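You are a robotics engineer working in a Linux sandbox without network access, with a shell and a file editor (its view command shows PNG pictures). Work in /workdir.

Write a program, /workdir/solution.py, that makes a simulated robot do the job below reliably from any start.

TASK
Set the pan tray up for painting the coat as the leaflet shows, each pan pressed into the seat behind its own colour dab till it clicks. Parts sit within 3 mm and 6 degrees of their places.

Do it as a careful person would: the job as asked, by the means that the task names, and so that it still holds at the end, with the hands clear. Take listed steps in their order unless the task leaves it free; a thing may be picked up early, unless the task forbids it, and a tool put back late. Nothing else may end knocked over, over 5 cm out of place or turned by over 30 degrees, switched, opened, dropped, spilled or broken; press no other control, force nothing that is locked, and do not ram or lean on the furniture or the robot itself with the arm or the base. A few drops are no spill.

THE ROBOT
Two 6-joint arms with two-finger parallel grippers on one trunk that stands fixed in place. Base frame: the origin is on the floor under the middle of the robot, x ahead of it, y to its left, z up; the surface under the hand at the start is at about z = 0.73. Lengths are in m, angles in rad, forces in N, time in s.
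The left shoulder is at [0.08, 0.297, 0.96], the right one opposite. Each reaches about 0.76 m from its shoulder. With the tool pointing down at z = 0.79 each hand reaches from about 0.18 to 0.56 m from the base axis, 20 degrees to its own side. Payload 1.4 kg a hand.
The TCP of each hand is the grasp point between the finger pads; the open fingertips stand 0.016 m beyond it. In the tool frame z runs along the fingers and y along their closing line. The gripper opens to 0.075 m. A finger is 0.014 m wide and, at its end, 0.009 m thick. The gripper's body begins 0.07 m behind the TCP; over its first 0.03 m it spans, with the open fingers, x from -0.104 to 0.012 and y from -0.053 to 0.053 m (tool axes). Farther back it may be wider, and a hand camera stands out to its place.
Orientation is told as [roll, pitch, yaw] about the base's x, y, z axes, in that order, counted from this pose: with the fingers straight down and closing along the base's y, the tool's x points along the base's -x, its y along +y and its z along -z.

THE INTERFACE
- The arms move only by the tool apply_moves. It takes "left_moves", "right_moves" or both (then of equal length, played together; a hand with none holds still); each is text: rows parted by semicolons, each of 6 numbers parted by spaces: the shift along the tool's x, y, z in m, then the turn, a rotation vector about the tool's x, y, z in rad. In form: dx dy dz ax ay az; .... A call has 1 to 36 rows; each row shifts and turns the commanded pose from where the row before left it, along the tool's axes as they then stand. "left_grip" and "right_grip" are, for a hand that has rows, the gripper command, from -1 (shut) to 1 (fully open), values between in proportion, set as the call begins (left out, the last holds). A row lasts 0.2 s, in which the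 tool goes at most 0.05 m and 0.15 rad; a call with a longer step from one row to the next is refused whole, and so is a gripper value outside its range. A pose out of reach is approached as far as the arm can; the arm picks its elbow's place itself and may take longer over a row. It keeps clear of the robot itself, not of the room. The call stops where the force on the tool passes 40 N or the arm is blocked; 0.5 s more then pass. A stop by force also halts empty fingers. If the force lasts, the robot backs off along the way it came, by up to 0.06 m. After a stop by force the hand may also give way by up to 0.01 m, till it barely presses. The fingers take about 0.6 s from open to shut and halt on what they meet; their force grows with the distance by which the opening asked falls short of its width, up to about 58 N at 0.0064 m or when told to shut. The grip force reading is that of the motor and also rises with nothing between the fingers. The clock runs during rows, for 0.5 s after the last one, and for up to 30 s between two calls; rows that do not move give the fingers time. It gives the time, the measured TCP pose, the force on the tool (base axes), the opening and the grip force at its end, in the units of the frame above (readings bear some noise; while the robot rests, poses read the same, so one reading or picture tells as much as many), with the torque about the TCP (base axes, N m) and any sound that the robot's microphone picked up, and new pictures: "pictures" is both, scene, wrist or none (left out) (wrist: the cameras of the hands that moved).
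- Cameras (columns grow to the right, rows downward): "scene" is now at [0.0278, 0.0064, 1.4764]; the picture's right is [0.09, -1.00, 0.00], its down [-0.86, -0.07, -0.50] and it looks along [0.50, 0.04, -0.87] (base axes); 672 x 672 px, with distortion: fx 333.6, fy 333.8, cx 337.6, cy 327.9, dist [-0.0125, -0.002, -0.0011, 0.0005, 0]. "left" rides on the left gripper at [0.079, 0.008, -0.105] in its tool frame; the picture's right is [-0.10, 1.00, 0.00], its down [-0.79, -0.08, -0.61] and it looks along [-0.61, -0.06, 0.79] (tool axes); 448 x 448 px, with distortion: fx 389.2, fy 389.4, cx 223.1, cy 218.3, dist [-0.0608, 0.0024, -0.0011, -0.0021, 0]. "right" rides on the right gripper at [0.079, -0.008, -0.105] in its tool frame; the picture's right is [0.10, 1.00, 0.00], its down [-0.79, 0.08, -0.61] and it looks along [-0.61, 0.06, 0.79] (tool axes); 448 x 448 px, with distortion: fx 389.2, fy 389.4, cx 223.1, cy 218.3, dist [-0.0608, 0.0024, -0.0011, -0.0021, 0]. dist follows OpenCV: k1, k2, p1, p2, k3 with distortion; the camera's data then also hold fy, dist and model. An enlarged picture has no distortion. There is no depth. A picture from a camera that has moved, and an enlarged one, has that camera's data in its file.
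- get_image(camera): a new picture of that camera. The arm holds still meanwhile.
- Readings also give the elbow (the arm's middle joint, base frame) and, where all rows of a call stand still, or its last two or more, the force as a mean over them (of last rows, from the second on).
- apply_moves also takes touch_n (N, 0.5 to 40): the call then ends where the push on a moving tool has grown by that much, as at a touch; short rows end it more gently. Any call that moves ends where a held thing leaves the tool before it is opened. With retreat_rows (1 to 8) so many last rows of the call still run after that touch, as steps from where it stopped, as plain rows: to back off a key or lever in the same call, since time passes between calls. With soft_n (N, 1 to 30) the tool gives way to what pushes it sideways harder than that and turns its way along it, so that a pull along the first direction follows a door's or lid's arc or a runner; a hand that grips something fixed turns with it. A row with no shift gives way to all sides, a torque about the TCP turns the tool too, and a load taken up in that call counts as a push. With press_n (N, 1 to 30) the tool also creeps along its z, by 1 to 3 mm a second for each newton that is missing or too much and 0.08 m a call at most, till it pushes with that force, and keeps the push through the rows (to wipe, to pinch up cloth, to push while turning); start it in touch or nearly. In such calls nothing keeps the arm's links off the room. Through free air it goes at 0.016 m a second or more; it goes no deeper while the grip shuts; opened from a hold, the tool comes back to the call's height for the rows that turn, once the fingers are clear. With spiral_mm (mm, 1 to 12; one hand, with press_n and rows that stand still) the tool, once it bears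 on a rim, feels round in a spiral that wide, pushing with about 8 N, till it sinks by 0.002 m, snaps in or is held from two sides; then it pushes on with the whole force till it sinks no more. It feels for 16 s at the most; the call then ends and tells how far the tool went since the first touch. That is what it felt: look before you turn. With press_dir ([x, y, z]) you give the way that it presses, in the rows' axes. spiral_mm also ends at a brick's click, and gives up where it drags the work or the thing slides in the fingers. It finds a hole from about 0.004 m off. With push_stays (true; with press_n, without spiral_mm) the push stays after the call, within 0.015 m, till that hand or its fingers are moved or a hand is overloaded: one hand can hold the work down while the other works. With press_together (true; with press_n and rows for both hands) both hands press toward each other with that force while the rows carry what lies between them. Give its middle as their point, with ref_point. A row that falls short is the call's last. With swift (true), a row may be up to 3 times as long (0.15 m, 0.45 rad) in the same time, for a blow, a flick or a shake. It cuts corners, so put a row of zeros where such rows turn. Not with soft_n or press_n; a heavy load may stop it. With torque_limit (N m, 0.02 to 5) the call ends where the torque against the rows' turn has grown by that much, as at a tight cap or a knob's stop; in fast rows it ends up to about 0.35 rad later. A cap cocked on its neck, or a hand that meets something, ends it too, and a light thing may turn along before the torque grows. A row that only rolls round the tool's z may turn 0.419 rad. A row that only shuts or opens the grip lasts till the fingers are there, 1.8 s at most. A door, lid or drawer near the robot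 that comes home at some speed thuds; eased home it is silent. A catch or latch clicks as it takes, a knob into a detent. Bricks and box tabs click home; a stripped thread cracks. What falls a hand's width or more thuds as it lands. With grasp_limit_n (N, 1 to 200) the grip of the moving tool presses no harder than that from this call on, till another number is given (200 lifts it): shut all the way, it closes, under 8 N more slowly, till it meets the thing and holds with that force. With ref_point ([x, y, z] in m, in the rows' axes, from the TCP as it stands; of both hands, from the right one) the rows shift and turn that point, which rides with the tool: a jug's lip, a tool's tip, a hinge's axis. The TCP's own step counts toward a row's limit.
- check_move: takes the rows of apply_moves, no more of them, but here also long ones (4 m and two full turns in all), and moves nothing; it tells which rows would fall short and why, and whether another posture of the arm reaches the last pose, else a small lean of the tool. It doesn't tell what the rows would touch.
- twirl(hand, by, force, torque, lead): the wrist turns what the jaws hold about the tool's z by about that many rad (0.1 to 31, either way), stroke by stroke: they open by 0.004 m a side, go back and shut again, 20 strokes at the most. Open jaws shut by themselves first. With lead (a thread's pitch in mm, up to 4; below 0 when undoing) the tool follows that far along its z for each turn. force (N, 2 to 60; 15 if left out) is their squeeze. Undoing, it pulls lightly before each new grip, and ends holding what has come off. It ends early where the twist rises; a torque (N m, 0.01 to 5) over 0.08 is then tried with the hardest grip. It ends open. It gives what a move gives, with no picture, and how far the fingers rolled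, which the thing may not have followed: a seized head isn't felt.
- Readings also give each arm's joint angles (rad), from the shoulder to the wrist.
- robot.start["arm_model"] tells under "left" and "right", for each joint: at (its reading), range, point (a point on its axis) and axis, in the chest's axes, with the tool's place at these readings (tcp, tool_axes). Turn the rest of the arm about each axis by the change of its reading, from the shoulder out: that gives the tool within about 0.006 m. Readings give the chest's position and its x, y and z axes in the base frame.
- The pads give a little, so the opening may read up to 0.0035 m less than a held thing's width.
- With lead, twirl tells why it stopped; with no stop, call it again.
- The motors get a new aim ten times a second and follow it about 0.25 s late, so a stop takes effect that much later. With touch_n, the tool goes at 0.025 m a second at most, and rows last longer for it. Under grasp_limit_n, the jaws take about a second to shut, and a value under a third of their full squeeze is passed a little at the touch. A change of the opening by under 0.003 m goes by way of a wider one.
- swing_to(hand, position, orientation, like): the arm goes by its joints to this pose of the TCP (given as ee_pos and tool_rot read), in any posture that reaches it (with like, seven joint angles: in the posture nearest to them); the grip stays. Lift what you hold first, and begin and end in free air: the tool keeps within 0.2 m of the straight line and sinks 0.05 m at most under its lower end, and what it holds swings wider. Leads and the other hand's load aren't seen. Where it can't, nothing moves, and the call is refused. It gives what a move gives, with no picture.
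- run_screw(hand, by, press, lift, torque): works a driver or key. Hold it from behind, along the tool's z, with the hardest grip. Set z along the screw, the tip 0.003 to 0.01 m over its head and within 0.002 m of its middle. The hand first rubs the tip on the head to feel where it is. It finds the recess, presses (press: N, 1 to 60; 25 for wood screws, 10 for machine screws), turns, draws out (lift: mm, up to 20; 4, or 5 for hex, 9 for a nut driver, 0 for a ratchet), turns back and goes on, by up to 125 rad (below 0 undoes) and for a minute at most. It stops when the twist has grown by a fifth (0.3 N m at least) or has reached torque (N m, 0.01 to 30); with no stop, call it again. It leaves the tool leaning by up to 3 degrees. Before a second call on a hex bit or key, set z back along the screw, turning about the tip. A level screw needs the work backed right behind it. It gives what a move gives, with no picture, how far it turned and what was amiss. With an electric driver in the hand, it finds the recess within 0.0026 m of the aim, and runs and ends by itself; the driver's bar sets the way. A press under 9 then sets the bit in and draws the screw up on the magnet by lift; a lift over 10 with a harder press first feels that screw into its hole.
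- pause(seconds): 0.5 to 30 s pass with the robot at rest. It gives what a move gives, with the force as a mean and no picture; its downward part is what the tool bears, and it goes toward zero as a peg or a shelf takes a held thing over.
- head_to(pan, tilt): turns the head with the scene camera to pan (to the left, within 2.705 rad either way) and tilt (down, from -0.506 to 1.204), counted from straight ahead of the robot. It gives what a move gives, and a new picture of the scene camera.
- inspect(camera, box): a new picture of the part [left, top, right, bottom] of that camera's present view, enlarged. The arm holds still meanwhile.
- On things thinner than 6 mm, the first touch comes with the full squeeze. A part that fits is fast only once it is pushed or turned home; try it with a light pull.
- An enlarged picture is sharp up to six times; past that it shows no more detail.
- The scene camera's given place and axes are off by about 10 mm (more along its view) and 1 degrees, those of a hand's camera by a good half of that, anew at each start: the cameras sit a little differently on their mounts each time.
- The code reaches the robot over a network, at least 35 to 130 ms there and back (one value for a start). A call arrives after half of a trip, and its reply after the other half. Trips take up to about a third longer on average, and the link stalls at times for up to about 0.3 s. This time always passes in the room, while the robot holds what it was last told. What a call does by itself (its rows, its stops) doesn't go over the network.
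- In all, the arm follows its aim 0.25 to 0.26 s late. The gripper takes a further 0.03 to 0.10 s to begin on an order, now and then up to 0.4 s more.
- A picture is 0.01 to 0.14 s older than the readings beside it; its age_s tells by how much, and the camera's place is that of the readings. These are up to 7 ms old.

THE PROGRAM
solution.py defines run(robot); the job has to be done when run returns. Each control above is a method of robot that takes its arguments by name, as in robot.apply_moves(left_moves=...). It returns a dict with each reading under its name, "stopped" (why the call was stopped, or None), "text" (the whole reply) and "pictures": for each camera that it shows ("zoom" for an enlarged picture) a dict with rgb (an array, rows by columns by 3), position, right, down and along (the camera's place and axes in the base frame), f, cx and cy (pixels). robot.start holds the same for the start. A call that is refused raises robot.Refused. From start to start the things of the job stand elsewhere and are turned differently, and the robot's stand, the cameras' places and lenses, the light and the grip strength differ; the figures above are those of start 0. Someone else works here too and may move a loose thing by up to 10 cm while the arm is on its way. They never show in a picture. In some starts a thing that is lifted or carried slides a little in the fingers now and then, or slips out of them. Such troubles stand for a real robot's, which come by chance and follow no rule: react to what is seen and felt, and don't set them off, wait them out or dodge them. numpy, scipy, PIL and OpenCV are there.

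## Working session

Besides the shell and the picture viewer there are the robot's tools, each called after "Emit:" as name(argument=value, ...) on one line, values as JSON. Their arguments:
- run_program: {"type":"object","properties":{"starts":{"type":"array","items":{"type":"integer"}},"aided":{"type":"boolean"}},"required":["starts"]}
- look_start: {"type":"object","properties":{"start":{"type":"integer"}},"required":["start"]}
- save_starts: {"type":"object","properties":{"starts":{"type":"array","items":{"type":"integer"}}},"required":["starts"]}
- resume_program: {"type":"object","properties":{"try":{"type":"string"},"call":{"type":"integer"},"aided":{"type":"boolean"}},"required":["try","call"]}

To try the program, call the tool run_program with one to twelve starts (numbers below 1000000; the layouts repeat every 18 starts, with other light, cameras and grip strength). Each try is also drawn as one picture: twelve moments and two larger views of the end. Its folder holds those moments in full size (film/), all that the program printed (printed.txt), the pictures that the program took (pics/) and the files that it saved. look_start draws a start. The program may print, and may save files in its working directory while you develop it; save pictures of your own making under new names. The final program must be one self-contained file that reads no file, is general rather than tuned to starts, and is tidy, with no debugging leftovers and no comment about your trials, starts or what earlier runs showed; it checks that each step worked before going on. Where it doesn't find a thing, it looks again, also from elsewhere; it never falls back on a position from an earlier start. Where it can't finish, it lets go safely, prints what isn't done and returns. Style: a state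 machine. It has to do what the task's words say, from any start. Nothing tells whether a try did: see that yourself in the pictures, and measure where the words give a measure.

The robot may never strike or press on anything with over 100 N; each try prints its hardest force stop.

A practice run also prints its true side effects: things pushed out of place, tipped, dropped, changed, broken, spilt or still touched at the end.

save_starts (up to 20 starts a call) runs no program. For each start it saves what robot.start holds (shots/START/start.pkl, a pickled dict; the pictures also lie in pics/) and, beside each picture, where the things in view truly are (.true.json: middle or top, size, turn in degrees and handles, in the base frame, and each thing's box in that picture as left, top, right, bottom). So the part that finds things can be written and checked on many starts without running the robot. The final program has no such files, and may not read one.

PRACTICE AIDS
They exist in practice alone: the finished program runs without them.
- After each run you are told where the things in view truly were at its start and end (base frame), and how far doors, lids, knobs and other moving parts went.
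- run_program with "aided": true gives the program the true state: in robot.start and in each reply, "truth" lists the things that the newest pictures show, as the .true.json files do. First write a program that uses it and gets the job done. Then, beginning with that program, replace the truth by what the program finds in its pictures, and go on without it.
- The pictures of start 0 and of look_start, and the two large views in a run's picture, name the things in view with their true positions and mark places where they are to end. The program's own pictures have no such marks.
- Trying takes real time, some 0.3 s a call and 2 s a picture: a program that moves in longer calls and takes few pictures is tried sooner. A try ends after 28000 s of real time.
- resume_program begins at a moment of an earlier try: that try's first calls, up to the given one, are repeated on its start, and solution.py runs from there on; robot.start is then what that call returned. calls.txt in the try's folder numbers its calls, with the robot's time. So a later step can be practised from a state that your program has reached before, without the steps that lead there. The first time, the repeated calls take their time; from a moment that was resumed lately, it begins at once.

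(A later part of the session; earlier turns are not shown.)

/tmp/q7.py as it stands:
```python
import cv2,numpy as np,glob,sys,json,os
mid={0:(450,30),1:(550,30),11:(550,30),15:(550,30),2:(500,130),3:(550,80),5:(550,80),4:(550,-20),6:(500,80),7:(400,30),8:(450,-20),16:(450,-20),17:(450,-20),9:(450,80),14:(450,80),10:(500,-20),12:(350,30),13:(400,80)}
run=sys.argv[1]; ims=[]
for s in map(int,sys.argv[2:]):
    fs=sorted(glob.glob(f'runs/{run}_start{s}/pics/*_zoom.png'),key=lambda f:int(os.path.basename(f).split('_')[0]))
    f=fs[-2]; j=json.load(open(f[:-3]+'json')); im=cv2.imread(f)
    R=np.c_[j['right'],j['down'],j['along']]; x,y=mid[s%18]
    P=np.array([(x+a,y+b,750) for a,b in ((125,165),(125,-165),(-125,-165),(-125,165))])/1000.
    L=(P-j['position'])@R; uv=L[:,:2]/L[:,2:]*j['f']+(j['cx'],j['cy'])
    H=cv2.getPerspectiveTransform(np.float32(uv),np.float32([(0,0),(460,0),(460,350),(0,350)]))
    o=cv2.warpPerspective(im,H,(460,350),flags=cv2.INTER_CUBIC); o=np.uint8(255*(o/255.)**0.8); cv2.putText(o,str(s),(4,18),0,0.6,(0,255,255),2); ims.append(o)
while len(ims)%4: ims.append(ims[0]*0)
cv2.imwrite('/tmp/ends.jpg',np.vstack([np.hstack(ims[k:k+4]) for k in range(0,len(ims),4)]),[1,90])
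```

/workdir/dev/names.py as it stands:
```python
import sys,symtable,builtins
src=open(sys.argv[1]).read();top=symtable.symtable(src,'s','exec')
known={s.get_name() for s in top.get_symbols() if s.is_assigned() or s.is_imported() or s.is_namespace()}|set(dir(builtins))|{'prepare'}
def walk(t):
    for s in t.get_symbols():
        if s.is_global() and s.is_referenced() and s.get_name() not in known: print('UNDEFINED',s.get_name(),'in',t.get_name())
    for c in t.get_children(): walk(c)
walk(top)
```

Emit:
run_program(starts=[196,197,198,199,200,201], aided=false)

```text
start 196: the program ran to its end; ended at 1053 s after 648 calls; force stops 0; side effects: none; picture: runs/051_start196/film.png
truly, at the start (base frame, m): steel dipper middle [0.494, -0.216, 0.753], turned -74.0 degrees; steel dipper middle [0.383, -0.444, 0.745], turned -27.0 degrees; mixing dish middle [0.265, -0.057, 0.746], turned -23.0 degrees; blue sable brush middle [0.326, -0.272, 0.751], turned 180.0 degrees; yellow sable brush middle [0.386, -0.272, 0.751], turned 180.0 degrees; olive green pan middle [0.32, 0.285, 0.745], turned -90.0 degrees; ultramarine blue pan middle [0.32, 0.227, 0.745], turned -90.0 degrees; lemon yellow pan middle [0.32, 0.169, 0.745], turned -90.0 degrees; crimson red pan middle [0.395, 0.285, 0.745], turned -90.0 degrees; chestnut orange pan middle [0.412, 0.223, 0.745], turned -159.0 degrees; rose pink pan middle [0.395, 0.169, 0.745], turned -90.0 degrees; white pan middle [0.47, 0.285, 0.745], turned -90.0 degrees; black pan middle [0.482, 0.223, 0.745], turned -167.0 degrees; violet pan middle [0.47, 0.169, 0.745], turned -90.0 degrees; umber brown pan middle [0.545, 0.285, 0.745], turned -90.0 degrees; pan tray middle [0.45, -0.02, 0.755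], turned -90.0 degrees
truly, at the end (base frame, m): steel dipper middle [0.519, -0.118, 0.764], turned -43.0 degrees; steel dipper middle [0.459, -0.118, 0.764], turned 31.0 degrees; mixing dish middle [0.391, -0.118, 0.758], turned 46.0 degrees; black brush rest middle [0.386, 0.032, 0.761], turned -90.0 degrees; blue sable brush middle [0.4, 0.005, 0.77], turned -179.0 degrees; yellow sable brush middle [0.372, 0.005, 0.77], turned -179.0 degrees; olive green pan middle [0.454, 0.014, 0.756], turned -91.0 degrees; ultramarine blue pan middle [0.454, 0.051, 0.756], turned -90.0 degrees; lemon yellow pan middle [0.518, 0.051, 0.756], turned -90.0 degrees; crimson red pan middle [0.518, -0.023, 0.756], turned 90.0 degrees; chestnut orange pan middle [0.518, 0.014, 0.756], turned -90.0 degrees; rose pink pan middle [0.518, -0.06, 0.756], turned -90.0 degrees; white pan middle [0.518, 0.088, 0.756], turned -90.0 degrees; black pan middle [0.454, -0.06, 0.756], turned -90.0 degrees; violet pan middle [0.454, 0.088, 0.756], turned -90.0 degrees; umber brown pan middle [0.454, -0.023, 0.756], turned -90.0 degrees
mixing dish: the right arm was stopped: stopped in row 15 (right hand): the held thing left the tool; the commanded pose is now the measured one

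start 197: the program ran to its end; ended at 1479 s after 733 calls; force stops 0; side effects: none; picture: runs/051_start197/film.png
truly, at the start (base frame, m): steel dipper middle [0.456, -0.363, 0.753], turned 106.0 degrees; steel dipper middle [0.527, -0.332, 0.753], turned -87.0 degrees; black brush rest middle [0.328, -0.149, 0.75], turned -167.0 degrees; blue sable brush middle [0.326, -0.272, 0.751], turned 180.0 degrees; yellow sable brush middle [0.386, -0.272, 0.751], turned 180.0 degrees; olive green pan middle [0.301, 0.269, 0.745], turned 84.0 degrees; ultramarine blue pan middle [0.32, 0.227, 0.745], turned -90.0 degrees; lemon yellow pan middle [0.32, 0.169, 0.745], turned -90.0 degrees; crimson red pan middle [0.395, 0.285, 0.745], turned -90.0 degrees; chestnut orange pan middle [0.401, 0.214, 0.745], turned 104.0 degrees; rose pink pan middle [0.395, 0.169, 0.745], turned -90.0 degrees; white pan middle [0.47, 0.285, 0.745], turned -90.0 degrees; black pan middle [0.47, 0.227, 0.745], turned -90.0 degrees; violet pan middle [0.47, 0.169, 0.745], turned -90.0 degrees; umber brown pan middle [0.545, 0.285, 0.745], turned -90.0 degrees; pan tray middle [0.45, -0.02, 0.755], turned -90.0 degrees
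truly, at the end (base frame, m): steel dipper middle [0.458, -0.117, 0.764], turned -69.0 degrees; steel dipper middle [0.518, -0.118, 0.764], turned -86.0 degrees; mixing dish middle [0.391, -0.118, 0.758], turned -140.0 degrees; black brush rest middle [0.387, 0.032, 0.761], turned 90.0 degrees; blue sable brush middle [0.4, 0.004, 0.77], turned -180.0 degrees; yellow sable brush middle [0.373, 0.005, 0.77], turned -180.0 degrees; olive green pan middle [0.454, 0.014, 0.756], turned 90.0 degrees; ultramarine blue pan middle [0.454, 0.051, 0.756], turned -90.0 degrees; lemon yellow pan middle [0.518, 0.051, 0.756], turned -90.0 degrees; crimson red pan middle [0.3, 0.059, 0.745], turned -119.0 degrees; chestnut orange pan middle [0.518, 0.014, 0.756], turned 90.0 degrees; rose pink pan middle [0.518, -0.06, 0.756], turned 90.0 degrees; white pan middle [0.518, 0.088, 0.756], turned -90.0 degrees; black pan middle [0.454, -0.06, 0.756], turned -90.0 degrees; violet pan middle [0.454, 0.088, 0.756], turned -91.0 degrees; umber brown pan middle [0.454, -0.023, 0.756], turned -90.0 degrees
pan 4 of the back row: the fingers did not close on it
pan 4 of the back row: the fingers did not close on it
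pan 4 of the back row: the fingers did not close on it
pan 4 of the back row: the fingers did not close on it
pan 4 of the back row: the fingers did not close on it
pan 4 of the back row: it is not where it was
Not done: pan 4 of the back row is not in its place.

start 198: the program ran to its end; ended at 1029 s after 611 calls; force stops 0; side effects: none; picture: runs/051_start198/film.png
truly, at the start (base frame, m): steel dipper middle [0.466, -0.22, 0.753], turned 25.0 degrees; mixing dish middle [0.535, -0.164, 0.747], turned -10.0 degrees; black brush rest middle [0.279, -0.041, 0.75], turned -45.0 degrees; blue sable brush middle [0.326, -0.222, 0.751], turned -180.0 degrees; yellow sable brush middle [0.386, -0.222, 0.751], turned -180.0 degrees; olive green pan middle [0.32, 0.335, 0.745], turned -90.0 degrees; ultramarine blue pan middle [0.32, 0.277, 0.745], turned -90.0 degrees; lemon yellow pan middle [0.32, 0.219, 0.745], turned -90.0 degrees; crimson red pan middle [0.395, 0.335, 0.745], turned -90.0 degrees; chestnut orange pan middle [0.395, 0.277, 0.745], turned -90.0 degrees; rose pink pan middle [0.395, 0.219, 0.745], turned -90.0 degrees; white pan middle [0.47, 0.335, 0.745], turned -90.0 degrees; black pan middle [0.47, 0.277, 0.745], turned -90.0 degrees; violet pan middle [0.463, 0.201, 0.745], turned -112.0 degrees; umber brown pan middle [0.545, 0.335, 0.745], turned -90.0 degrees; pan tray middle [0.45, 0.03, 0.755], turned -90.0 degrees
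truly, at the end (base frame, m): steel dipper middle [0.459, -0.068, 0.764], turned -21.0 degrees; steel dipper middle [0.519, -0.067, 0.764], turned 10.0 degrees; mixing dish middle [0.391, -0.067, 0.758], turned 167.0 degrees; black brush rest middle [0.387, 0.083, 0.761], turned -90.0 degrees; blue sable brush middle [0.4, 0.056, 0.77], turned -180.0 degrees; yellow sable brush middle [0.373, 0.055, 0.77], turned -180.0 degrees; olive green pan middle [0.454, 0.064, 0.756], turned 90.0 degrees; ultramarine blue pan middle [0.454, 0.101, 0.756], turned -90.0 degrees; lemon yellow pan middle [0.518, 0.101, 0.756], turned -90.0 degrees; crimson red pan middle [0.518, 0.027, 0.756], turned -90.0 degrees; chestnut orange pan middle [0.518, 0.064, 0.756], turned -90.0 degrees; rose pink pan middle [0.518, -0.01, 0.756], turned 90.0 degrees; white pan middle [0.518, 0.138, 0.756], turned -90.0 degrees; black pan middle [0.454, -0.01, 0.756], turned -90.0 degrees; violet pan middle [0.454, 0.138, 0.756], turned -90.0 degrees; umber brown pan middle [0.454, 0.027, 0.756], turned 91.0 degrees

start 199: the program ran to its end; ended at 1094 s after 684 calls; force stops 0; side effects: none; picture: runs/051_start199/film.png
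truly, at the start (base frame, m): steel dipper middle [0.751, -0.311, 0.745], turned -162.0 degrees; mixing dish middle [0.357, -0.064, 0.744], turned -125.0 degrees; black brush rest middle [0.685, -0.03, 0.75], turned 156.0 degrees; blue sable brush middle [0.426, -0.222, 0.751], turned -180.0 degrees; yellow sable brush middle [0.486, -0.222, 0.751], turned -180.0 degrees; olive green pan middle [0.44, 0.335, 0.745], turned -94.0 degrees; ultramarine blue pan middle [0.42, 0.277, 0.745], turned -90.0 degrees; lemon yellow pan middle [0.42, 0.219, 0.745], turned -90.0 degrees; crimson red pan middle [0.495, 0.335, 0.745], turned -90.0 degrees; chestnut orange pan middle [0.495, 0.277, 0.745], turned -90.0 degrees; rose pink pan middle [0.495, 0.219, 0.745], turned -90.0 degrees; white pan middle [0.59, 0.335, 0.745], turned 177.0 degrees; black pan middle [0.57, 0.277, 0.745], turned -90.0 degrees; violet pan middle [0.57, 0.219, 0.745], turned -90.0 degrees; umber brown pan middle [0.642, 0.352, 0.745], turned 84.0 degrees; pan tray work mat middle [0.54, 0.03, 0.742], turned -90.0 degrees
truly, at the end (base frame, m): steel dipper middle [0.559, -0.067, 0.764], turned 70.0 degrees; steel dipper middle [0.619, -0.068, 0.764], turned 127.0 degrees; mixing dish middle [0.491, -0.068, 0.758], turned -64.0 degrees; black brush rest middle [0.487, 0.083, 0.761], turned 90.0 degrees; blue sable brush middle [0.501, 0.055, 0.77], turned 0.0 degrees; yellow sable brush middle [0.473, 0.055, 0.77], turned -179.0 degrees; olive green pan middle [0.554, 0.064, 0.756], turned -90.0 degrees; ultramarine blue pan middle [0.554, 0.101, 0.756], turned -91.0 degrees; lemon yellow pan middle [0.618, 0.101, 0.756], turned -91.0 degrees; crimson red pan middle [0.618, 0.027, 0.756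], turned -91.0 degrees; chestnut orange pan middle [0.618, 0.064, 0.756], turned -90.0 degrees; rose pink pan middle [0.618, -0.01, 0.756], turned -90.0 degrees; white pan middle [0.618, 0.138, 0.756], turned -90.0 degrees; black pan middle [0.554, -0.01, 0.756], turned -90.0 degrees; violet pan middle [0.554, 0.138, 0.756], turned -91.0 degrees; umber brown pan middle [0.554, 0.027, 0.756], turned 90.0 degrees
pan 5 of the back row: the left hand does not get to its aim

start 200: the program ran to its end; ended at 1103 s after 699 calls; force stops 0; side effects: none; picture: runs/051_start200/film.png
truly, at the start (base frame, m): steel dipper middle [0.495, -0.137, 0.753], turned -16.0 degrees; mixing dish middle [0.34, 0.191, 0.747], turned -50.0 degrees; black brush rest middle [0.727, -0.167, 0.742], turned -85.0 degrees; blue sable brush middle [0.376, -0.122, 0.751], turned -180.0 degrees; yellow sable brush middle [0.436, -0.122, 0.751], turned -180.0 degrees; olive green pan middle [0.37, 0.435, 0.745], turned -90.0 degrees; ultramarine blue pan middle [0.37, 0.377, 0.745], turned -90.0 degrees; lemon yellow pan middle [0.37, 0.319, 0.745], turned -90.0 degrees; crimson red pan middle [0.445, 0.435, 0.745], turned -90.0 degrees; chestnut orange pan middle [0.445, 0.377, 0.745], turned -90.0 degrees; rose pink pan middle [0.445, 0.319, 0.745], turned -90.0 degrees; white pan middle [0.52, 0.435, 0.745], turned -90.0 degrees; black pan middle [0.52, 0.377, 0.745], turned -90.0 degrees; violet pan middle [0.52, 0.319, 0.745], turned -90.0 degrees; umber brown pan middle [0.582, 0.419, 0.745], turned 150.0 degrees; pan tray work mat middle [0.49, 0.13, 0.742], turned -90.0 degrees
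truly, at the end (base frame, m): steel dipper middle [0.569, 0.032, 0.764], turned 60.0 degrees; steel dipper middle [0.509, 0.032, 0.764], turned -106.0 degrees; mixing dish middle [0.44, 0.033, 0.758], turned -102.0 degrees; black brush rest middle [0.436, 0.183, 0.761], turned -90.0 degrees; blue sable brush middle [0.45, 0.154, 0.77], turned 180.0 degrees; yellow sable brush middle [0.422, 0.154, 0.77], turned 180.0 degrees; olive green pan middle [0.504, 0.164, 0.756], turned 90.0 degrees; ultramarine blue pan middle [0.504, 0.201, 0.756], turned 90.0 degrees; lemon yellow pan middle [0.568, 0.201, 0.756], turned -90.0 degrees; crimson red pan middle [0.568, 0.127, 0.756], turned -90.0 degrees; chestnut orange pan middle [0.568, 0.164, 0.756], turned -90.0 degrees; rose pink pan middle [0.568, 0.09, 0.756], turned -91.0 degrees; white pan middle [0.568, 0.238, 0.756], turned -90.0 degrees; black pan middle [0.504, 0.09, 0.756], turned 90.0 degrees; violet pan middle [0.504, 0.238, 0.756], turned -91.0 degrees; umber brown pan middle [0.504, 0.127, 0.756], turned 90.0 degrees
yellow brush: it does not sit in its seat

start 201: the program ran to its end; ended at 996 s after 656 calls; force stops 0; side effects: none; picture: runs/051_start201/film.png
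truly, at the start (base frame, m): steel dipper middle [0.633, -0.122, 0.753], turned 88.0 degrees; mixing dish middle [0.358, -0.127, 0.744], turned 162.0 degrees; black brush rest middle [0.569, -0.309, 0.742], turned -178.0 degrees; blue sable brush middle [0.426, -0.172, 0.751], turned -180.0 degrees; yellow sable brush middle [0.486, -0.172, 0.751], turned -180.0 degrees; olive green pan middle [0.42, 0.385, 0.745], turned -90.0 degrees; ultramarine blue pan middle [0.42, 0.327, 0.745], turned -90.0 degrees; lemon yellow pan middle [0.42, 0.269, 0.745], turned -90.0 degrees; crimson red pan middle [0.495, 0.385, 0.745], turned -90.0 degrees; chestnut orange pan middle [0.478, 0.331, 0.745], turned -11.0 degrees; rose pink pan middle [0.495, 0.269, 0.745], turned -90.0 degrees; white pan middle [0.582, 0.373, 0.745], turned -134.0 degrees; black pan middle [0.57, 0.327, 0.745], turned -90.0 degrees; violet pan middle [0.57, 0.269, 0.745], turned -90.0 degrees; umber brown pan middle [0.645, 0.385, 0.745], turned -90.0 degrees; pan tray work mat middle [0.54, 0.08, 0.742], turned -90.0 degrees
truly, at the end (base frame, m): steel dipper middle [0.559, -0.017, 0.764], turned 104.0 degrees; steel dipper middle [0.618, -0.017, 0.764], turned 22.0 degrees; mixing dish middle [0.491, -0.017, 0.758], turned -116.0 degrees; black brush rest middle [0.486, 0.133, 0.761], turned -90.0 degrees; blue sable brush middle [0.501, 0.105, 0.77], turned -1.0 degrees; yellow sable brush middle [0.472, 0.105, 0.77], turned 0.0 degrees; olive green pan middle [0.554, 0.114, 0.756], turned -90.0 degrees; ultramarine blue pan middle [0.554, 0.151, 0.756], turned -90.0 degrees; lemon yellow pan middle [0.618, 0.151, 0.756], turned -90.0 degrees; crimson red pan middle [0.618, 0.077, 0.756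], turned -90.0 degrees; chestnut orange pan middle [0.618, 0.114, 0.756], turned -90.0 degrees; rose pink pan middle [0.618, 0.04, 0.756], turned -90.0 degrees; white pan middle [0.618, 0.188, 0.756], turned -90.0 degrees; black pan middle [0.554, 0.04, 0.756], turned -90.0 degrees; violet pan middle [0.554, 0.188, 0.756], turned -90.0 degrees; umber brown pan middle [0.554, 0.077, 0.756], turned -91.0 degrees
```

```bash
cd /workdir; python3 /tmp/q7.py 051 196 197 198 199 200 201; cat runs/051_start197/printed.txt; ls runs/051_start197/pics | wc -l; wc -l runs/051_start197/calls.txt; ls src; wc -l src/*; cat build.sh
```

```text
pan 4 of the back row: the fingers did not close on it
pan 4 of the back row: the fingers did not close on it
pan 4 of the back row: the fingers did not close on it
pan 4 of the back row: the fingers did not close on it
pan 4 of the back row: the fingers did not close on it
pan 4 of the back row: it is not where it was
Not done: pan 4 of the back row is not in its place.
388
733 runs/051_start197/calls.txt
p1_geometry.py
p2_shapes.py
p3_vision.py
p4_world.py
p5_arm.py
p6_plan.py
p7_job.py
  224 src/p1_geometry.py
  122 src/p2_shapes.py
  269 src/p3_vision.py
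  344 src/p4_world.py
  265 src/p5_arm.py
  197 src/p6_plan.py
  531 src/p7_job.py
 1952 total
#!/bin/bash
# build.sh [final | extra-file]
cd /workdir
if [ "$1" = final ]; then cat src/p*.py > solution.py; else cat src/p*.py dev/hook.py $1 > solution.py; fi
OMP_NUM_THREADS=1 python3 solution.py && python3 dev/names.py solution.py && wc -l solution.py
```

View /tmp/ends.jpg

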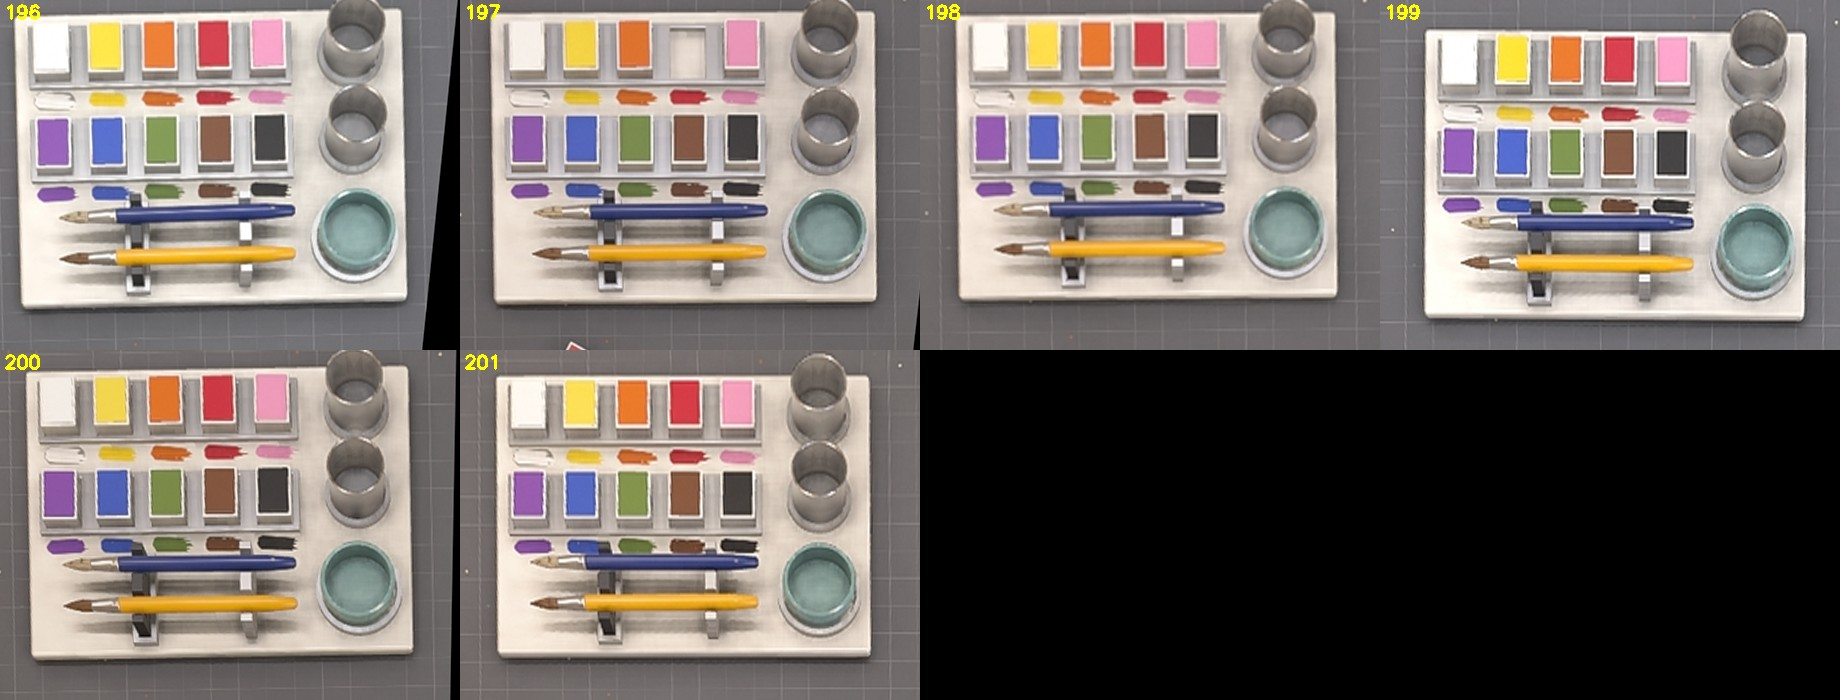

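View /workdir/runs/051_start197/film.png

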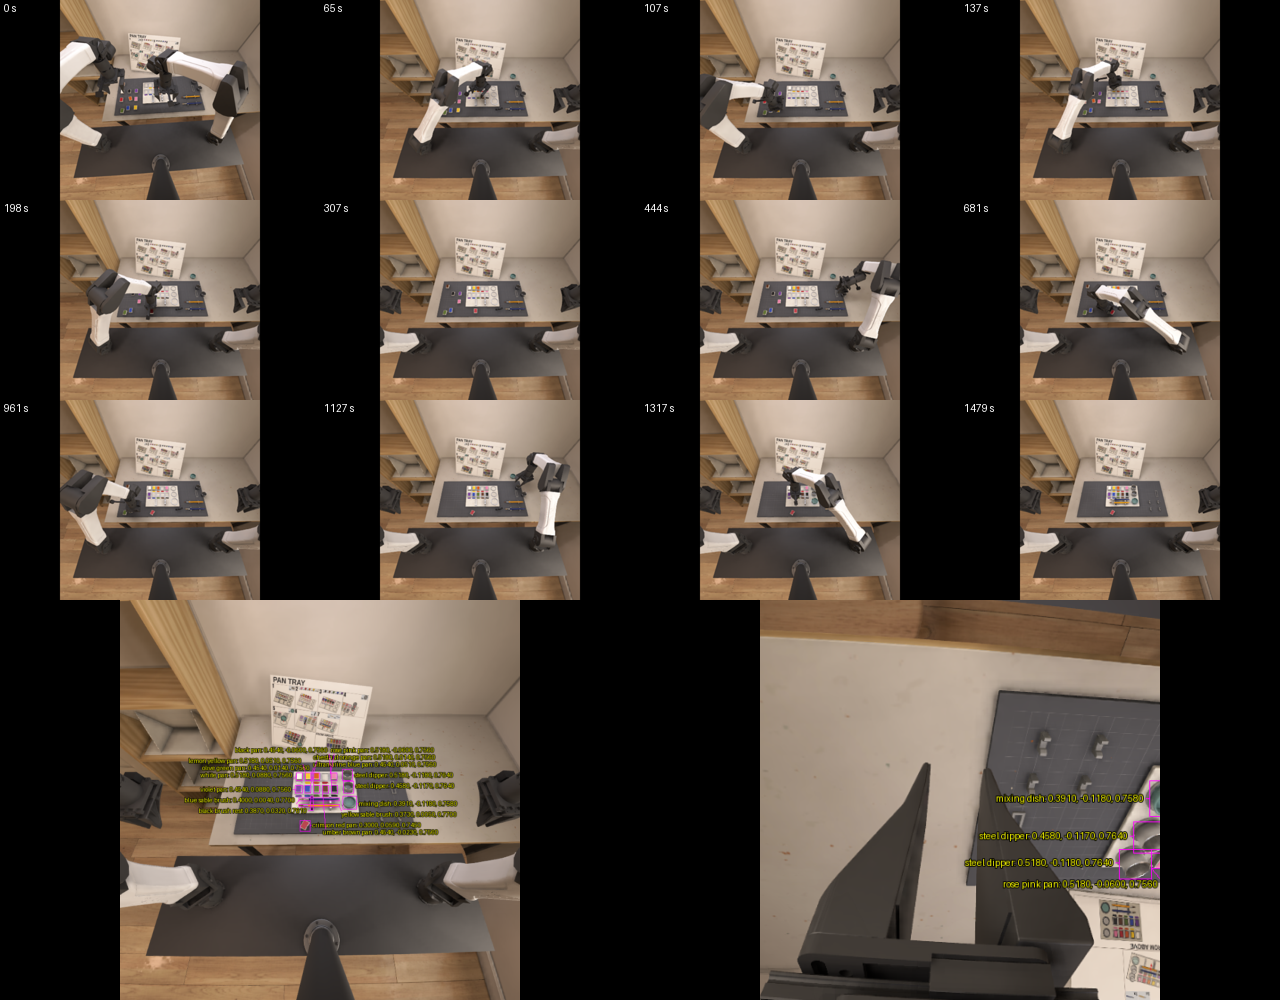

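```bash
cd /workdir; cat src/p7_job.py
```

```text
# ----------------------------------------------------------------------------- the state machine

# The head's pan and tilt, and the share of the tray's edges that must show from there.
HEAD_AIMS = [(0.0, 1.05, 0.86), (-0.15, 0.95, 0.8), (0.15, 1.15, 0.75), (0.0, 1.0, SURE)]
ZOOM_SPOTS = np.array([(0, 160, 0), (30, -290, 0)])         # on the mat
LOOKOUTS = [(-250, -1), (230, 1), (-20, 1), (-480, -1)]     # along the mat, and which arm looks from there
TRIES = 14                                  # mishaps with one part before it is given up
# The way along which a part that stands on the rim of its seat is slid: along the tool's x and y.
SWEEP = [(0, 0), (-1.5, 0), (1.5, 0), (0, 1), (0, -1), (-2, 0), (-4, 0), (-1, 0), (2, 0), (4, 0), (0, 0)]
ARM_ERROR = (10, 10, 6, 1.7, 1.7, 1.7)      # how far a hand may be from where it is thought to be
# How far a part may be from where it is thought to be in the tool frame.
JUST_GRASPED, CARRIED, SLID = (0.7, 0.7, 0.7, 1, 1, 1), (0.7, 0.1, 0.7, 0.15, 1, 0.15), (3, 0.3, 3, 0.3, 4, 0.3)
BRUSH_CARRIED, BRUSH_SLID = (0.3, 1.5, 0.1, 0.1, 0.3, 1.5), (0.3, 0.3, 3, 0.3, 4, 0.3)      # along and across it


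class Job:
    """Each state does one step, checks it, and gives the next state."""

    def __init__(self, robot):
        self.robot = robot
        self.arms = [Arm(name, robot.start, self.call) for name in ("left", "right")]
        self.world = self.part = self.leg = self.arm = None
        self.boxes = []                     # the parts of the scene camera's picture that are enlarged
        self.backdrops = []                 # those pictures at first, if every part was found in them
        self.mend = pose()                  # takes the scene camera's told pose to its true one
        self.fixes = None                   # what was known of the arm before it went for the part
        self.grip = None                    # the pose of the held part in the tool frame
        self.eased = False                  # whether the held part has been slid into its seat
        self.catches = 0                    # how many hold a pan, by the sounds
        self.mishaps = 0                    # since the last part went home
        self.surveyed = False               # whether the table was looked over since a part was last moved

    def run(self):
        state = self.start
        while state:
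            try:
                state = state()
            except Trouble as trouble:
                print(f"{self.part.name if self.part else 'Looking'}: {trouble}")
                self.mishaps += 1
                state = self.recover if self.world and self.mishaps < 3 * TRIES else self.finish

    def call(self, control, **arguments):
        """Uses a control of the robot, and listens: a pan snaps into its catch, and pops out of it."""
        try:
            reply = getattr(self.robot, control)(**arguments)
        except self.robot.Refused as refusal:
            raise Trouble(f"{control} was refused: {refusal}") from None
        for sound in re.findall("snap|pop", str(reply.get("heard"))) if self.arm else []:
            if sound == "pop":
                self.catches -= 1
                for part in self.world.parts:
                    part.fast = False
                    part.jarred |= norm(part.goal[:2, 3] - self.arm.tool[:2, 3]) < 55
                continue
            if self.part and self.part.shape is PAN:
                self.part.clicked, self.part.fast, self.part.jarred = True, True, False
            self.catches = min(self.catches + 1, len(self.clicked()))
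        return reply

    # States.

    def start(self):
        """Swings the arms out of the way, and finds the tray, the leaflet and the colour dabs."""
        for arm in self.arms:
            arm.follow([arm.rest])
        for pan, down, least in HEAD_AIMS:
            scene = View(self.call("head_to", pan=pan, tilt=down)["pictures"]["scene"])
            rough = find_tray(scene)
            self.boxes = [scene.box_round(spot, 135) for spot in apply(rough, ZOOM_SPOTS)]
            seen, support = refine_tray(self.zooms(rough), rough)
            if support < least:
                continue
            self.boxes = [scene.box_round(spot, 135) for spot in apply(seen, ZOOM_SPOTS)]
            tray = pose((*seen[:2, 3], MAT_TOP), Z * gap(pose(), seen)[5])
            self.mend = tray @ inv(seen)
            views = self.zooms(tray)
            self.world = World(tray, find_leaflet(views, tray), read_dabs(views[0], tray))
            self.world.search(views)
            self.backdrops = views if all(part.T is not None for part in self.world.parts) else []
            return self.choose
        return self.finish

    def survey(self):
        """Looks over the table again with the arms out of the way."""
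        world = self.world
        self.park()
        views = self.zooms(world.mat)
        world.follow_tray(views)
        for part in world.parts:
            if part.T is not None and not part.clicked:
                world.track(views, part)
        if self.part is None or self.part.tries < TRIES / 2:
            for view, earlier in zip(views, self.backdrops):
                view.erase_unchanged(earlier)
        world.search(views)
        self.surveyed = True
        return self.choose

    def seek(self):
        """Looks for a missing part with the hands' cameras."""
        world = self.world
        for along, side in LOOKOUTS:
            self.arm = next(arm for arm in self.arms if arm.side == side)
            self.park(but=self.arm)
            x, y, _ = world.mat[:3, 3]
            self.travel(pose((max(x - 170, 280), y + along, MAT_TOP + 170), DOWN), OPEN)
            view = self.arm.see()
            self.take_bearing(view)
            take_light(view, world.mat)
            view.hide(self.things(but=world.parts))
            world.search([view])
            if self.part.T is not None:
                break
        return self.choose

    def choose(self):
        """Takes the leaflet's next step, and plans how to carry its part. A loose pan comes first."""
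        self.part = self.leg = None
        if not all(arm.fixes for arm in self.arms):
            return self.calibrate
        due = self.doubted()[::-1] + [part for part in self.world.parts if not part.home]
        part = self.part = next((part for part in due if part.tries < TRIES), None)
        if part is None or part.shape is BRUSH and not self.world.rest.home:
            return self.finish if self.surveyed else self.survey
        if part.T is None:
            part.tries += 1
            return self.seek if self.surveyed and part.tries % 2 else self.survey
        if part.post:
            return self.revisit
        part.toppled |= part.shape.round and tilt(part.T) > 45
        self.leg = plan_leg(self.world, self.arms, part)
        if self.leg is None:
            part.tries += 2
            raise Trouble("no hand can get hold of it")
        self.arm, self.fixes = self.leg.arm, self.leg.arm.fixes
        self.park(but=self.arm)
        return self.approach

    def calibrate(self):
        """Measures an arm's camera mount against its fingers, and the arm against the tray."""
        arm = self.arm = next(arm for arm in self.arms[::-1] if not arm.fixes)
        self.park(but=arm)
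        base = SHOULDER * (1, arm.side, 0)
        x, y, _ = self.world.tray[:3, 3] - base
        for nearer, aside in ((0, 0), (25, 4), (10, -5)):
            swing = pose(base, Z * (np.degrees(np.arctan2(y, x)) + aside * arm.side))
            self.travel(swing @ pose((min(np.hypot(x, y) - 50, 445) - nearer, 0, MAT_TOP + 90), DOWN), OPEN)
            view = arm.see()
            mount = find_mount(view, arm.mount, arm.width)
            if mount is None:
                continue
            arm.mount, view.camera = mount, arm.tool @ mount
            if any(self.take_bearing(view, doubt=doubt) for doubt in (1, 1.6, 2.2)):
                return self.choose
        raise Trouble(f"the {arm.name} hand's camera does not make out the fingers and the tray")

    def approach(self):
        """Brings the hand over the part and finds the part there. If it lies otherwise, the plan is void."""
        part, leg = self.part, self.leg
        self.travel(raised(leg.start @ leg.entry, 38), leg.opening)
        if not self.spot(reach=1):
            part.failed.append((self.arm, leg.start @ leg.entry))
            part.tries += 1
            return self.survey
        if part.toppled:
            part.T = either_way(self.arm.see(), part.shape, part.T)
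        off = gap(leg.start, likest(part.shape, part.T, leg.start))
        otherwise = (norm(off[:3]) > 4 or norm(off[3:]) > 6) and part.tries % 2 == 0
        if otherwise or norm(off[3:]) > 45 or self.arm.leeway(leg.start @ leg.entry) < 0:
            part.tries += 1
            return self.choose
        return self.grasp

    def grasp(self):
        """Lowers the fingers round the part and shuts them."""
        arm, part, leg = self.arm, self.part, self.leg
        aim = likest(part.shape, part.T, leg.start) @ leg.entry
        tips = apply(aim, np.array([(7, 0, 16), (-7, 0, 16)]))[:, 2].min()
        up = Z - aim[:3, 1] * aim[2, 1]     # along the pads
        arm.attain(pose(up / up[2] * (apply(part.T, part.bulk)[:, 2].max() + 6 - tips)) @ aim, 2, 4)
        if not self.spot(reach=0.3):
            raise Trouble("it is not where it was")
        leg.start = likest(part.shape, part.T, leg.start)
        aim, tipping = leg.start @ leg.entry, abs(leg.entry[2, 1]) > 0.1
        if tipping:                         # the upper finger must get over the wall first
            arm.attain(raised(aim, 9), 2, 3)
        arm.attain(aim, min(1.5, leg.play / 3), 0.9)
        miss = gap(inv(leg.entry), inv(arm.tool) @ leg.start)
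        if tipping:                         # and draws it over a little: upright, the pads would pin it down
            arm.grip(leg.opening - 2 * leg.play)
            draw = -1.2 * part.shape.half[2] * aim[2, 1] * aim[:3, 1] * (1, 1, 0) / norm(aim[:2, 1])
            arm.follow([pose(draw - Z * norm(draw) / 8) @ aim], 4)
        arm.grip(0)
        self.surveyed = False
        if abs(arm.width - leg.width + 1.5) > 4:
            raise Trouble("the fingers did not close on it")
        self.grip, part.T, self.eased = moved(inv(leg.hold), miss * (1, 0, 1, 0, 1, 0)), None, False
        return self.carry

    def carry(self):
        """Lifts the part, sees how it sits in the fingers, and takes it to over its next place."""
        arm, leg = self.arm, self.leg
        arm.lift(18)
        self.feel(arm.see(), JUST_GRASPED)
        self.travel(self.seating())
        return self.line_up if leg.last else self.set_down

    def line_up(self):
        """Steers the part to just over its seat, by pictures that show both."""
        arm, part = self.arm, self.part
        for attempt in range(8):
            off = (self.off_seat() - np.r_[Z * (part.depth + 5), 0, 0, 0]) / (1 if attempt < 5 else 1.7)
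            if norm(off[:2]) < 2.5 and abs(off[2]) < 4.5 and norm(off[3:]) < 2.5:
                return self.press
            if not arm.steer(raised(self.seating(), part.depth + 5), 1.2, 3):
                arm.lift(6)
        raise Trouble("it does not line up with its seat")

    def press(self):
        """Lowers the part into its seat. A pan is pressed till it clicks; the others only drop in."""
        arm, part = self.arm, self.part
        arm.sink(self.seating(), 18 if part.shape is PAN else 14, 12)
        off = np.zeros(6) if part.fast or self.eased else self.off_seat()
        sunk = off[2] < 0.8 and norm(off[:2]) < 2.2 if part.shape is PAN else off[2] < 2.8
        arm.relax(9 if part.fast else 4)
        if not (sunk or part.fast):
            return self.ease_in
        return self.centre if part.shape is BRUSH else self.release

    def ease_in(self):
        """Slides the part lightly over the rim that it stands on, by pictures, till it drops into its seat."""
        arm, part = self.arm, self.part
        heights, rims = [self.off_seat()[2]], [arm.tool[2, 3]]
        sight = (arm.tool @ self.grip - arm.tool @ arm.mount)[:3, 3]
        for spot in SWEEP:
            for _ in range(8):
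                height, rim = np.median(heights), np.median(rims)
                # The camera tells a part's distance poorly, but the rim's height is known.
                bias = sight[:2] / sight[2] * np.clip(height - part.depth, -4, 4)
                by = gap(arm.tool, self.seating())
                way = by[:2] + bias + arm.tool[:2, :2] @ spot
                if norm(way) < 0.5 or arm.lead[:2] @ way > 12 * norm(way):
                    break
                step = way * np.clip(0.7, 1.2 / norm(way), 2.5 / norm(way))
                arm.nudge(np.r_[step, np.clip(-5 - arm.lead[2], -2, 2), 0.5 * by[3:]])
                heights.append(self.off_seat()[2])
                rims.append(arm.tool[2, 3])
                if part.fast or rims[-1] < rim - min(height, part.depth) / 2:
                    self.eased = True
                    arm.nudge(-0.7 * arm.lead * (1, 1, 0, 0, 0, 0))
                    return self.press
        raise Trouble("it does not go into its seat")

    def centre(self):
        """Slides a brush along in its notches, by pictures, till its middle is at its place."""
        arm, along = self.arm, self.leg.end[:3, 0]
        for _ in range(10):
            off = self.off_seat()[:3] @ along
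            if abs(off) < 0.5 or arm.lead[:3] @ along * np.sign(off) < -12:
                break
            lighter = -Z * (arm.lead[2] + 1) / 2
            arm.nudge(np.r_[lighter - along * np.clip(2 * off, -2, 2), 0, 0, 0])
        return self.release

    def set_down(self):
        """Stands the part on the mat."""
        arm, part, leg = self.arm, self.part, self.leg
        self.feel(arm.see())
        aim = leg.end @ inv(self.grip)
        arm.follow([raised(aim, 10)], 10)
        arm.sink(aim, 12, 10)
        if arm.tool[2, 3] > aim[2, 3] + 20:
            raise Trouble("the hand does not get it down to the mat")
        arm.relax(4)
        part.relays += 1
        part.clicked = part.fast = False
        return self.release

    def release(self):
        """Opens the fingers as far as there is room, and draws them up clear of the part."""
        arm, part, leg = self.arm, self.part, self.leg
        obstacles = self.world.obstacles()
        tool = leg.end @ inv(self.grip)
        room = [clearance(obstacles, raised(tool, 2)[None], hand_cloud(leg.width + 2 * play), 2)[0] for play in PLAYS]
        part.T, self.grip = leg.settled, None
        arm.grip(leg.width + 2 * max(play for play, left in zip(PLAYS, room) if left >= min(room[0], 1.5)))
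        self.withdraw()
        return self.check if leg.last else self.survey

    def revisit(self):
        """Goes back for a close look at a part that may have left its seat."""
        self.arm, tool = self.part.post
        self.park(but=self.arm)
        self.travel(tool, OPEN)
        return self.check

    def check(self):
        """Sees whether the part sits in its seat."""
        arm, part = self.arm, self.part
        view = arm.see()
        known = self.take_bearing(view)
        T, support = self.find(view, 2)
        T = either_way(view, part.shape, T) if part.toppled else T
        seen, part.post = known and support > SURE, (arm, arm.tool)
        part.crooked = norm(part.off_goal(T)[3:])
        part.home = part.clicked and part not in self.doubted() if part.shape is PAN else seen and part.sits(T)
        if part.home:
            part.T, self.mishaps = part.goal, 0
        elif part.shape is PAN and (part.sits(T, 2) if seen else part.clicked):
            return self.secure
        else:
            print(f"{part.name}: it does not sit in its seat")
            part.T, part.post, part.clicked = T if support > SURE else None, None, False
            part.tries += 1
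        return self.choose

    def secure(self):
        """Presses on a pan in its seat with the shut fingertips. If it was loose, it clicks."""
        arm, part = self.arm, self.part
        aim = plan_push(self.world, arm, part)
        self.travel(raised(aim, 20), PUSH_OPENING)
        if not self.take_bearing(arm.see()):
            raise Trouble("the hand's camera does not make out the tray")
        arm.attain(raised(aim, 6), 2, 3)
        arm.sink(aim, 22, 14)
        arm.relax(4)
        part.home = part.fast = part.clicked = part.fast or part.clicked and part.crooked < 3
        part.jarred = False
        part.tries += 1
        if self.catches < len(self.clicked()) and not self.doubted():
            part = max(self.clicked(), key=lambda pan: pan.crooked)
            part.home = part.fast = part.clicked = False
        if not part.clicked:
            print(f"{part.name}: it does not click, and is to be set in anew")
            part.post = None
        self.withdraw()
        return self.choose

    def recover(self):
        """Frees the hand after a mishap: what it still holds is stood on the mat."""
        arm, part, leg = self.arm, self.part, self.leg
        if part:
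            part.tries += 1
        if self.holding():
            if part.fast:
                return self.release
            part.failed.append((arm, leg.end @ leg.hold))
            arm.lift(18)
            self.leg = plan_put_down(self.world, part, leg, self.grip)
            self.travel(self.leg.end @ inv(self.grip))
            return self.set_down
        if leg and self.grip is None:
            part.failed.append((arm, leg.start @ leg.entry))
            arm.fixes = self.fixes
        self.grip = None
        if arm:
            self.let_go()
        return self.survey

    def finish(self):
        """Clears the hands away and tells what is left undone."""
        if self.world is None:
            print("Not done: the tray was not found.")
            return None
        try:
            if self.arm:
                self.let_go()
            self.park()
        except Trouble as trouble:
            print(f"Not done: the arms are not parked; {trouble}")
        for part in self.world.parts:
            if not part.home:
                print(f"Not done: {part.name} is not in its place.")
        if self.catches < len(self.clicked()):
            print("Not done: a pan has popped out of its catch.")
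        return None

    # Helpers.

    def holding(self):
        return self.grip is not None and self.arm.width > max(self.leg.width - 5, 1)

    def clicked(self):
        return [part for part in self.world.parts if part.clicked]

    def doubted(self):
        """The pans that may be loose: those by the hand at a pop, and any other while a catch is still open."""
        return [part for part in self.clicked() if part.jarred or not part.fast and self.catches < len(self.clicked())]

    def zooms(self, mat):
        """Enlarged pictures of the scene camera that together show the table."""
        views = []
        for box in self.boxes:
            view = View(self.call("inspect", camera="scene", box=box)["pictures"]["zoom"])
            view.camera = self.mend @ view.told
            take_light(view, mat)
            views.append(view)
        return views

    def park(self, but=None):
        for arm in self.arms:
            if arm is not but and norm(arm.tool[:3, 3] - arm.rest[:3, 3]) > 40:
                arm.travel(arm.rest, self.world.obstacles(), hand_cloud(arm.width), 18)

    def travel(self, goal, opening=None):
        """Takes the hand, and what it holds, to a pose or as near over it as is safe."""
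        arm = self.arm
        if self.grip is None:
            cloud, margin = np.r_[hand_cloud(arm.width), hand_cloud(opening)], 18
        else:
            cloud, margin = np.r_[hand_cloud(arm.width), np.insert(apply(self.grip, self.part.bulk), 3, 0, axis=1)], 12
        arm.travel(goal, self.world.obstacles(), cloud, margin, opening)

    def seating(self):
        """The tool's pose that puts the part, as it now sits in the fingers, in its next place."""
        tool = (self.leg.end @ inv(self.grip))[None]
        room = clearance(self.world.obstacles(), tool, hand_cloud(self.leg.width + 2), 1)[0]
        if self.arm.leeway(tool)[0] < -2 or room < -1.5:
            raise Trouble("it sits badly in the fingers")
        return tool[0]

    def off_seat(self):
        """The shift and turn from its seat to the held part, by a picture that shows both."""
        view = self.arm.see()
        self.feel(view)
        if not self.take_bearing(view) and not self.take_bearing(view, doubt=1.6):
            raise Trouble("the hand's camera does not make out the tray")
        return gap(self.leg.end, self.arm.tool @ self.grip)

    def withdraw(self):
        """Draws the hand straight up from between the parts."""
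        arm = self.arm
        clear = arm.tool[2, 3] + 26
        for _ in range(3):
            if arm.tool[2, 3] < clear:
                arm.lift(clear + 5 - arm.tool[2, 3])

    def let_go(self):
        """Opens shut fingers, after lowering what they hold till it stands, and draws a low hand up."""
        arm = self.arm
        if self.grip is not None:
            arm.sink(arm.tool, 12, 10)
        arm.relax(4)
        if arm.opening == 0 and arm.width > 1:
            arm.grip(arm.width + 7)
        if arm.tool[2, 3] < MAT_TOP + 70:
            self.withdraw()

    def things(self, but):
        """The hand and the parts, as (pose, shape), save for some parts."""
        arm = self.arm
        found = [(arm.tool, hand_shape(arm.width + 3))]
        found += [(part.T, part.shape) for part in self.world.parts if part.T is not None and part not in but]
        if self.grip is not None and self.part not in but:
            found.append((arm.tool @ self.grip, self.part.shape))
        return found

    def take_bearing(self, view, stands=False, doubt=1):
        """Learns where the hand truly is from the tray, or the brush stands, if the picture shows them well."""
        arm, world = self.arm, self.world
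        seated = [part for part in world.parts if part.home]
        tray = TRAY.holding([(part.seat, part.shape) for part in seated])
        shape, known, least = (STANDS, world.mat, 0.6) if stands else (tray, world.tray, max(arm.clarity - 0.2, 0.58))
        view.hide(self.things(but=seated))
        T, support, _ = locate(view, shape, known, doubt * np.array(ARM_ERROR))
        if support > least:
            arm.learn(known @ inv(T) @ arm.tool)
            arm.clarity += 0 if stands else (support - arm.clarity) / 4
            view.camera = arm.tool @ arm.mount
        return support > least

    def find(self, view, reach):
        """The part's pose and its support, in a picture whose camera's place is well known."""
        part = self.part
        view.hide(self.things(but=[part]))
        seated = norm(part.off_goal(part.T)[:3]) < 12
        if part.shape is BRUSH:
            T = likest(BRUSH, pose((*part.T[:2, 3], part.goal[2, 3]), part.T[:3, :3]), part.T) if seated else part.T
            return locate(view, BRUSH, T, (reach, reach, 0.1, 0.1, 0.1, 2))[:2]
        return locate(view, part.look.sunk(part.depth) if seated else part.look, part.T, (reach, reach, 4, 5, 5, 5))[:2]

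    def spot(self, reach):
        """Whether the part is under the hand. With no better landmark near, it tells where the hand truly is."""
        arm, part, world = self.arm, self.part, self.world
        view, place = arm.see(), part.T[:2, 3]
        on_stands = part.shape is BRUSH and part.T[2, 3] > MAT_TOP + 10
        if self.take_bearing(view) if world.on_tray(part.T) else on_stands and self.take_bearing(view, stands=True):
            part.T, support = self.find(view, 5 * reach)
        else:
            view.hide(self.things(but=[part]))
            lean = 7 if world.uneven(part, part.T) else 1.5
            for doubt in (reach, 1.8 * reach):
                seen, support, _ = locate(view, part.look, part.T, doubt * np.array((10, 10, 6, lean, lean, 6)))
                if support > SURE:
                    break
            if norm(seen[:2, 3] - place) > 12:
                if not part.tries:
                    return False
                take_light(view, world.mat)
                support *= world.misfit(view, part, seen) < 3 and norm(gap(seen, part.T)[:3]) < 40
            if support > SURE:
                part.T = world.laid(part, pose((*place, 0), seen[:3, :3]))
                arm.learn(part.T @ inv(seen) @ arm.tool)
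        if support <= SURE:
            part.T = None
            part.sought.append(place)
        return support > SURE

    def feel(self, view, spread=CARRIED):
        """Measures how the held part sits in the fingers, and so follows it if it slides."""
        arm, part = self.arm, self.part
        if not self.holding():
            raise Trouble("it has slipped from the fingers")
        view.hide(self.things(but=[part]))
        held, look, wider, axes = arm.tool @ self.grip, part.look, SLID, arm.tool[:3, :3]
        if part.shape is BRUSH:
            spread, wider, axes = BRUSH_CARRIED, BRUSH_SLID, levelled(BRUSH, held)[:3, :3]
        elif norm((off := part.off_goal(held))[:2]) < 3:
            look = look.sunk(min(part.depth + off[2], part.depth))
        seen, support, _ = fit([view], look, held, spread, frame=axes)
        if support < 0.8:
            slid, better, _ = locate(view, look, held, wider, axes)
            seen = slid if better > support + 0.13 else seen
        self.grip = inv(arm.tool) @ seen


def run(robot):
    Job(robot).run()
```

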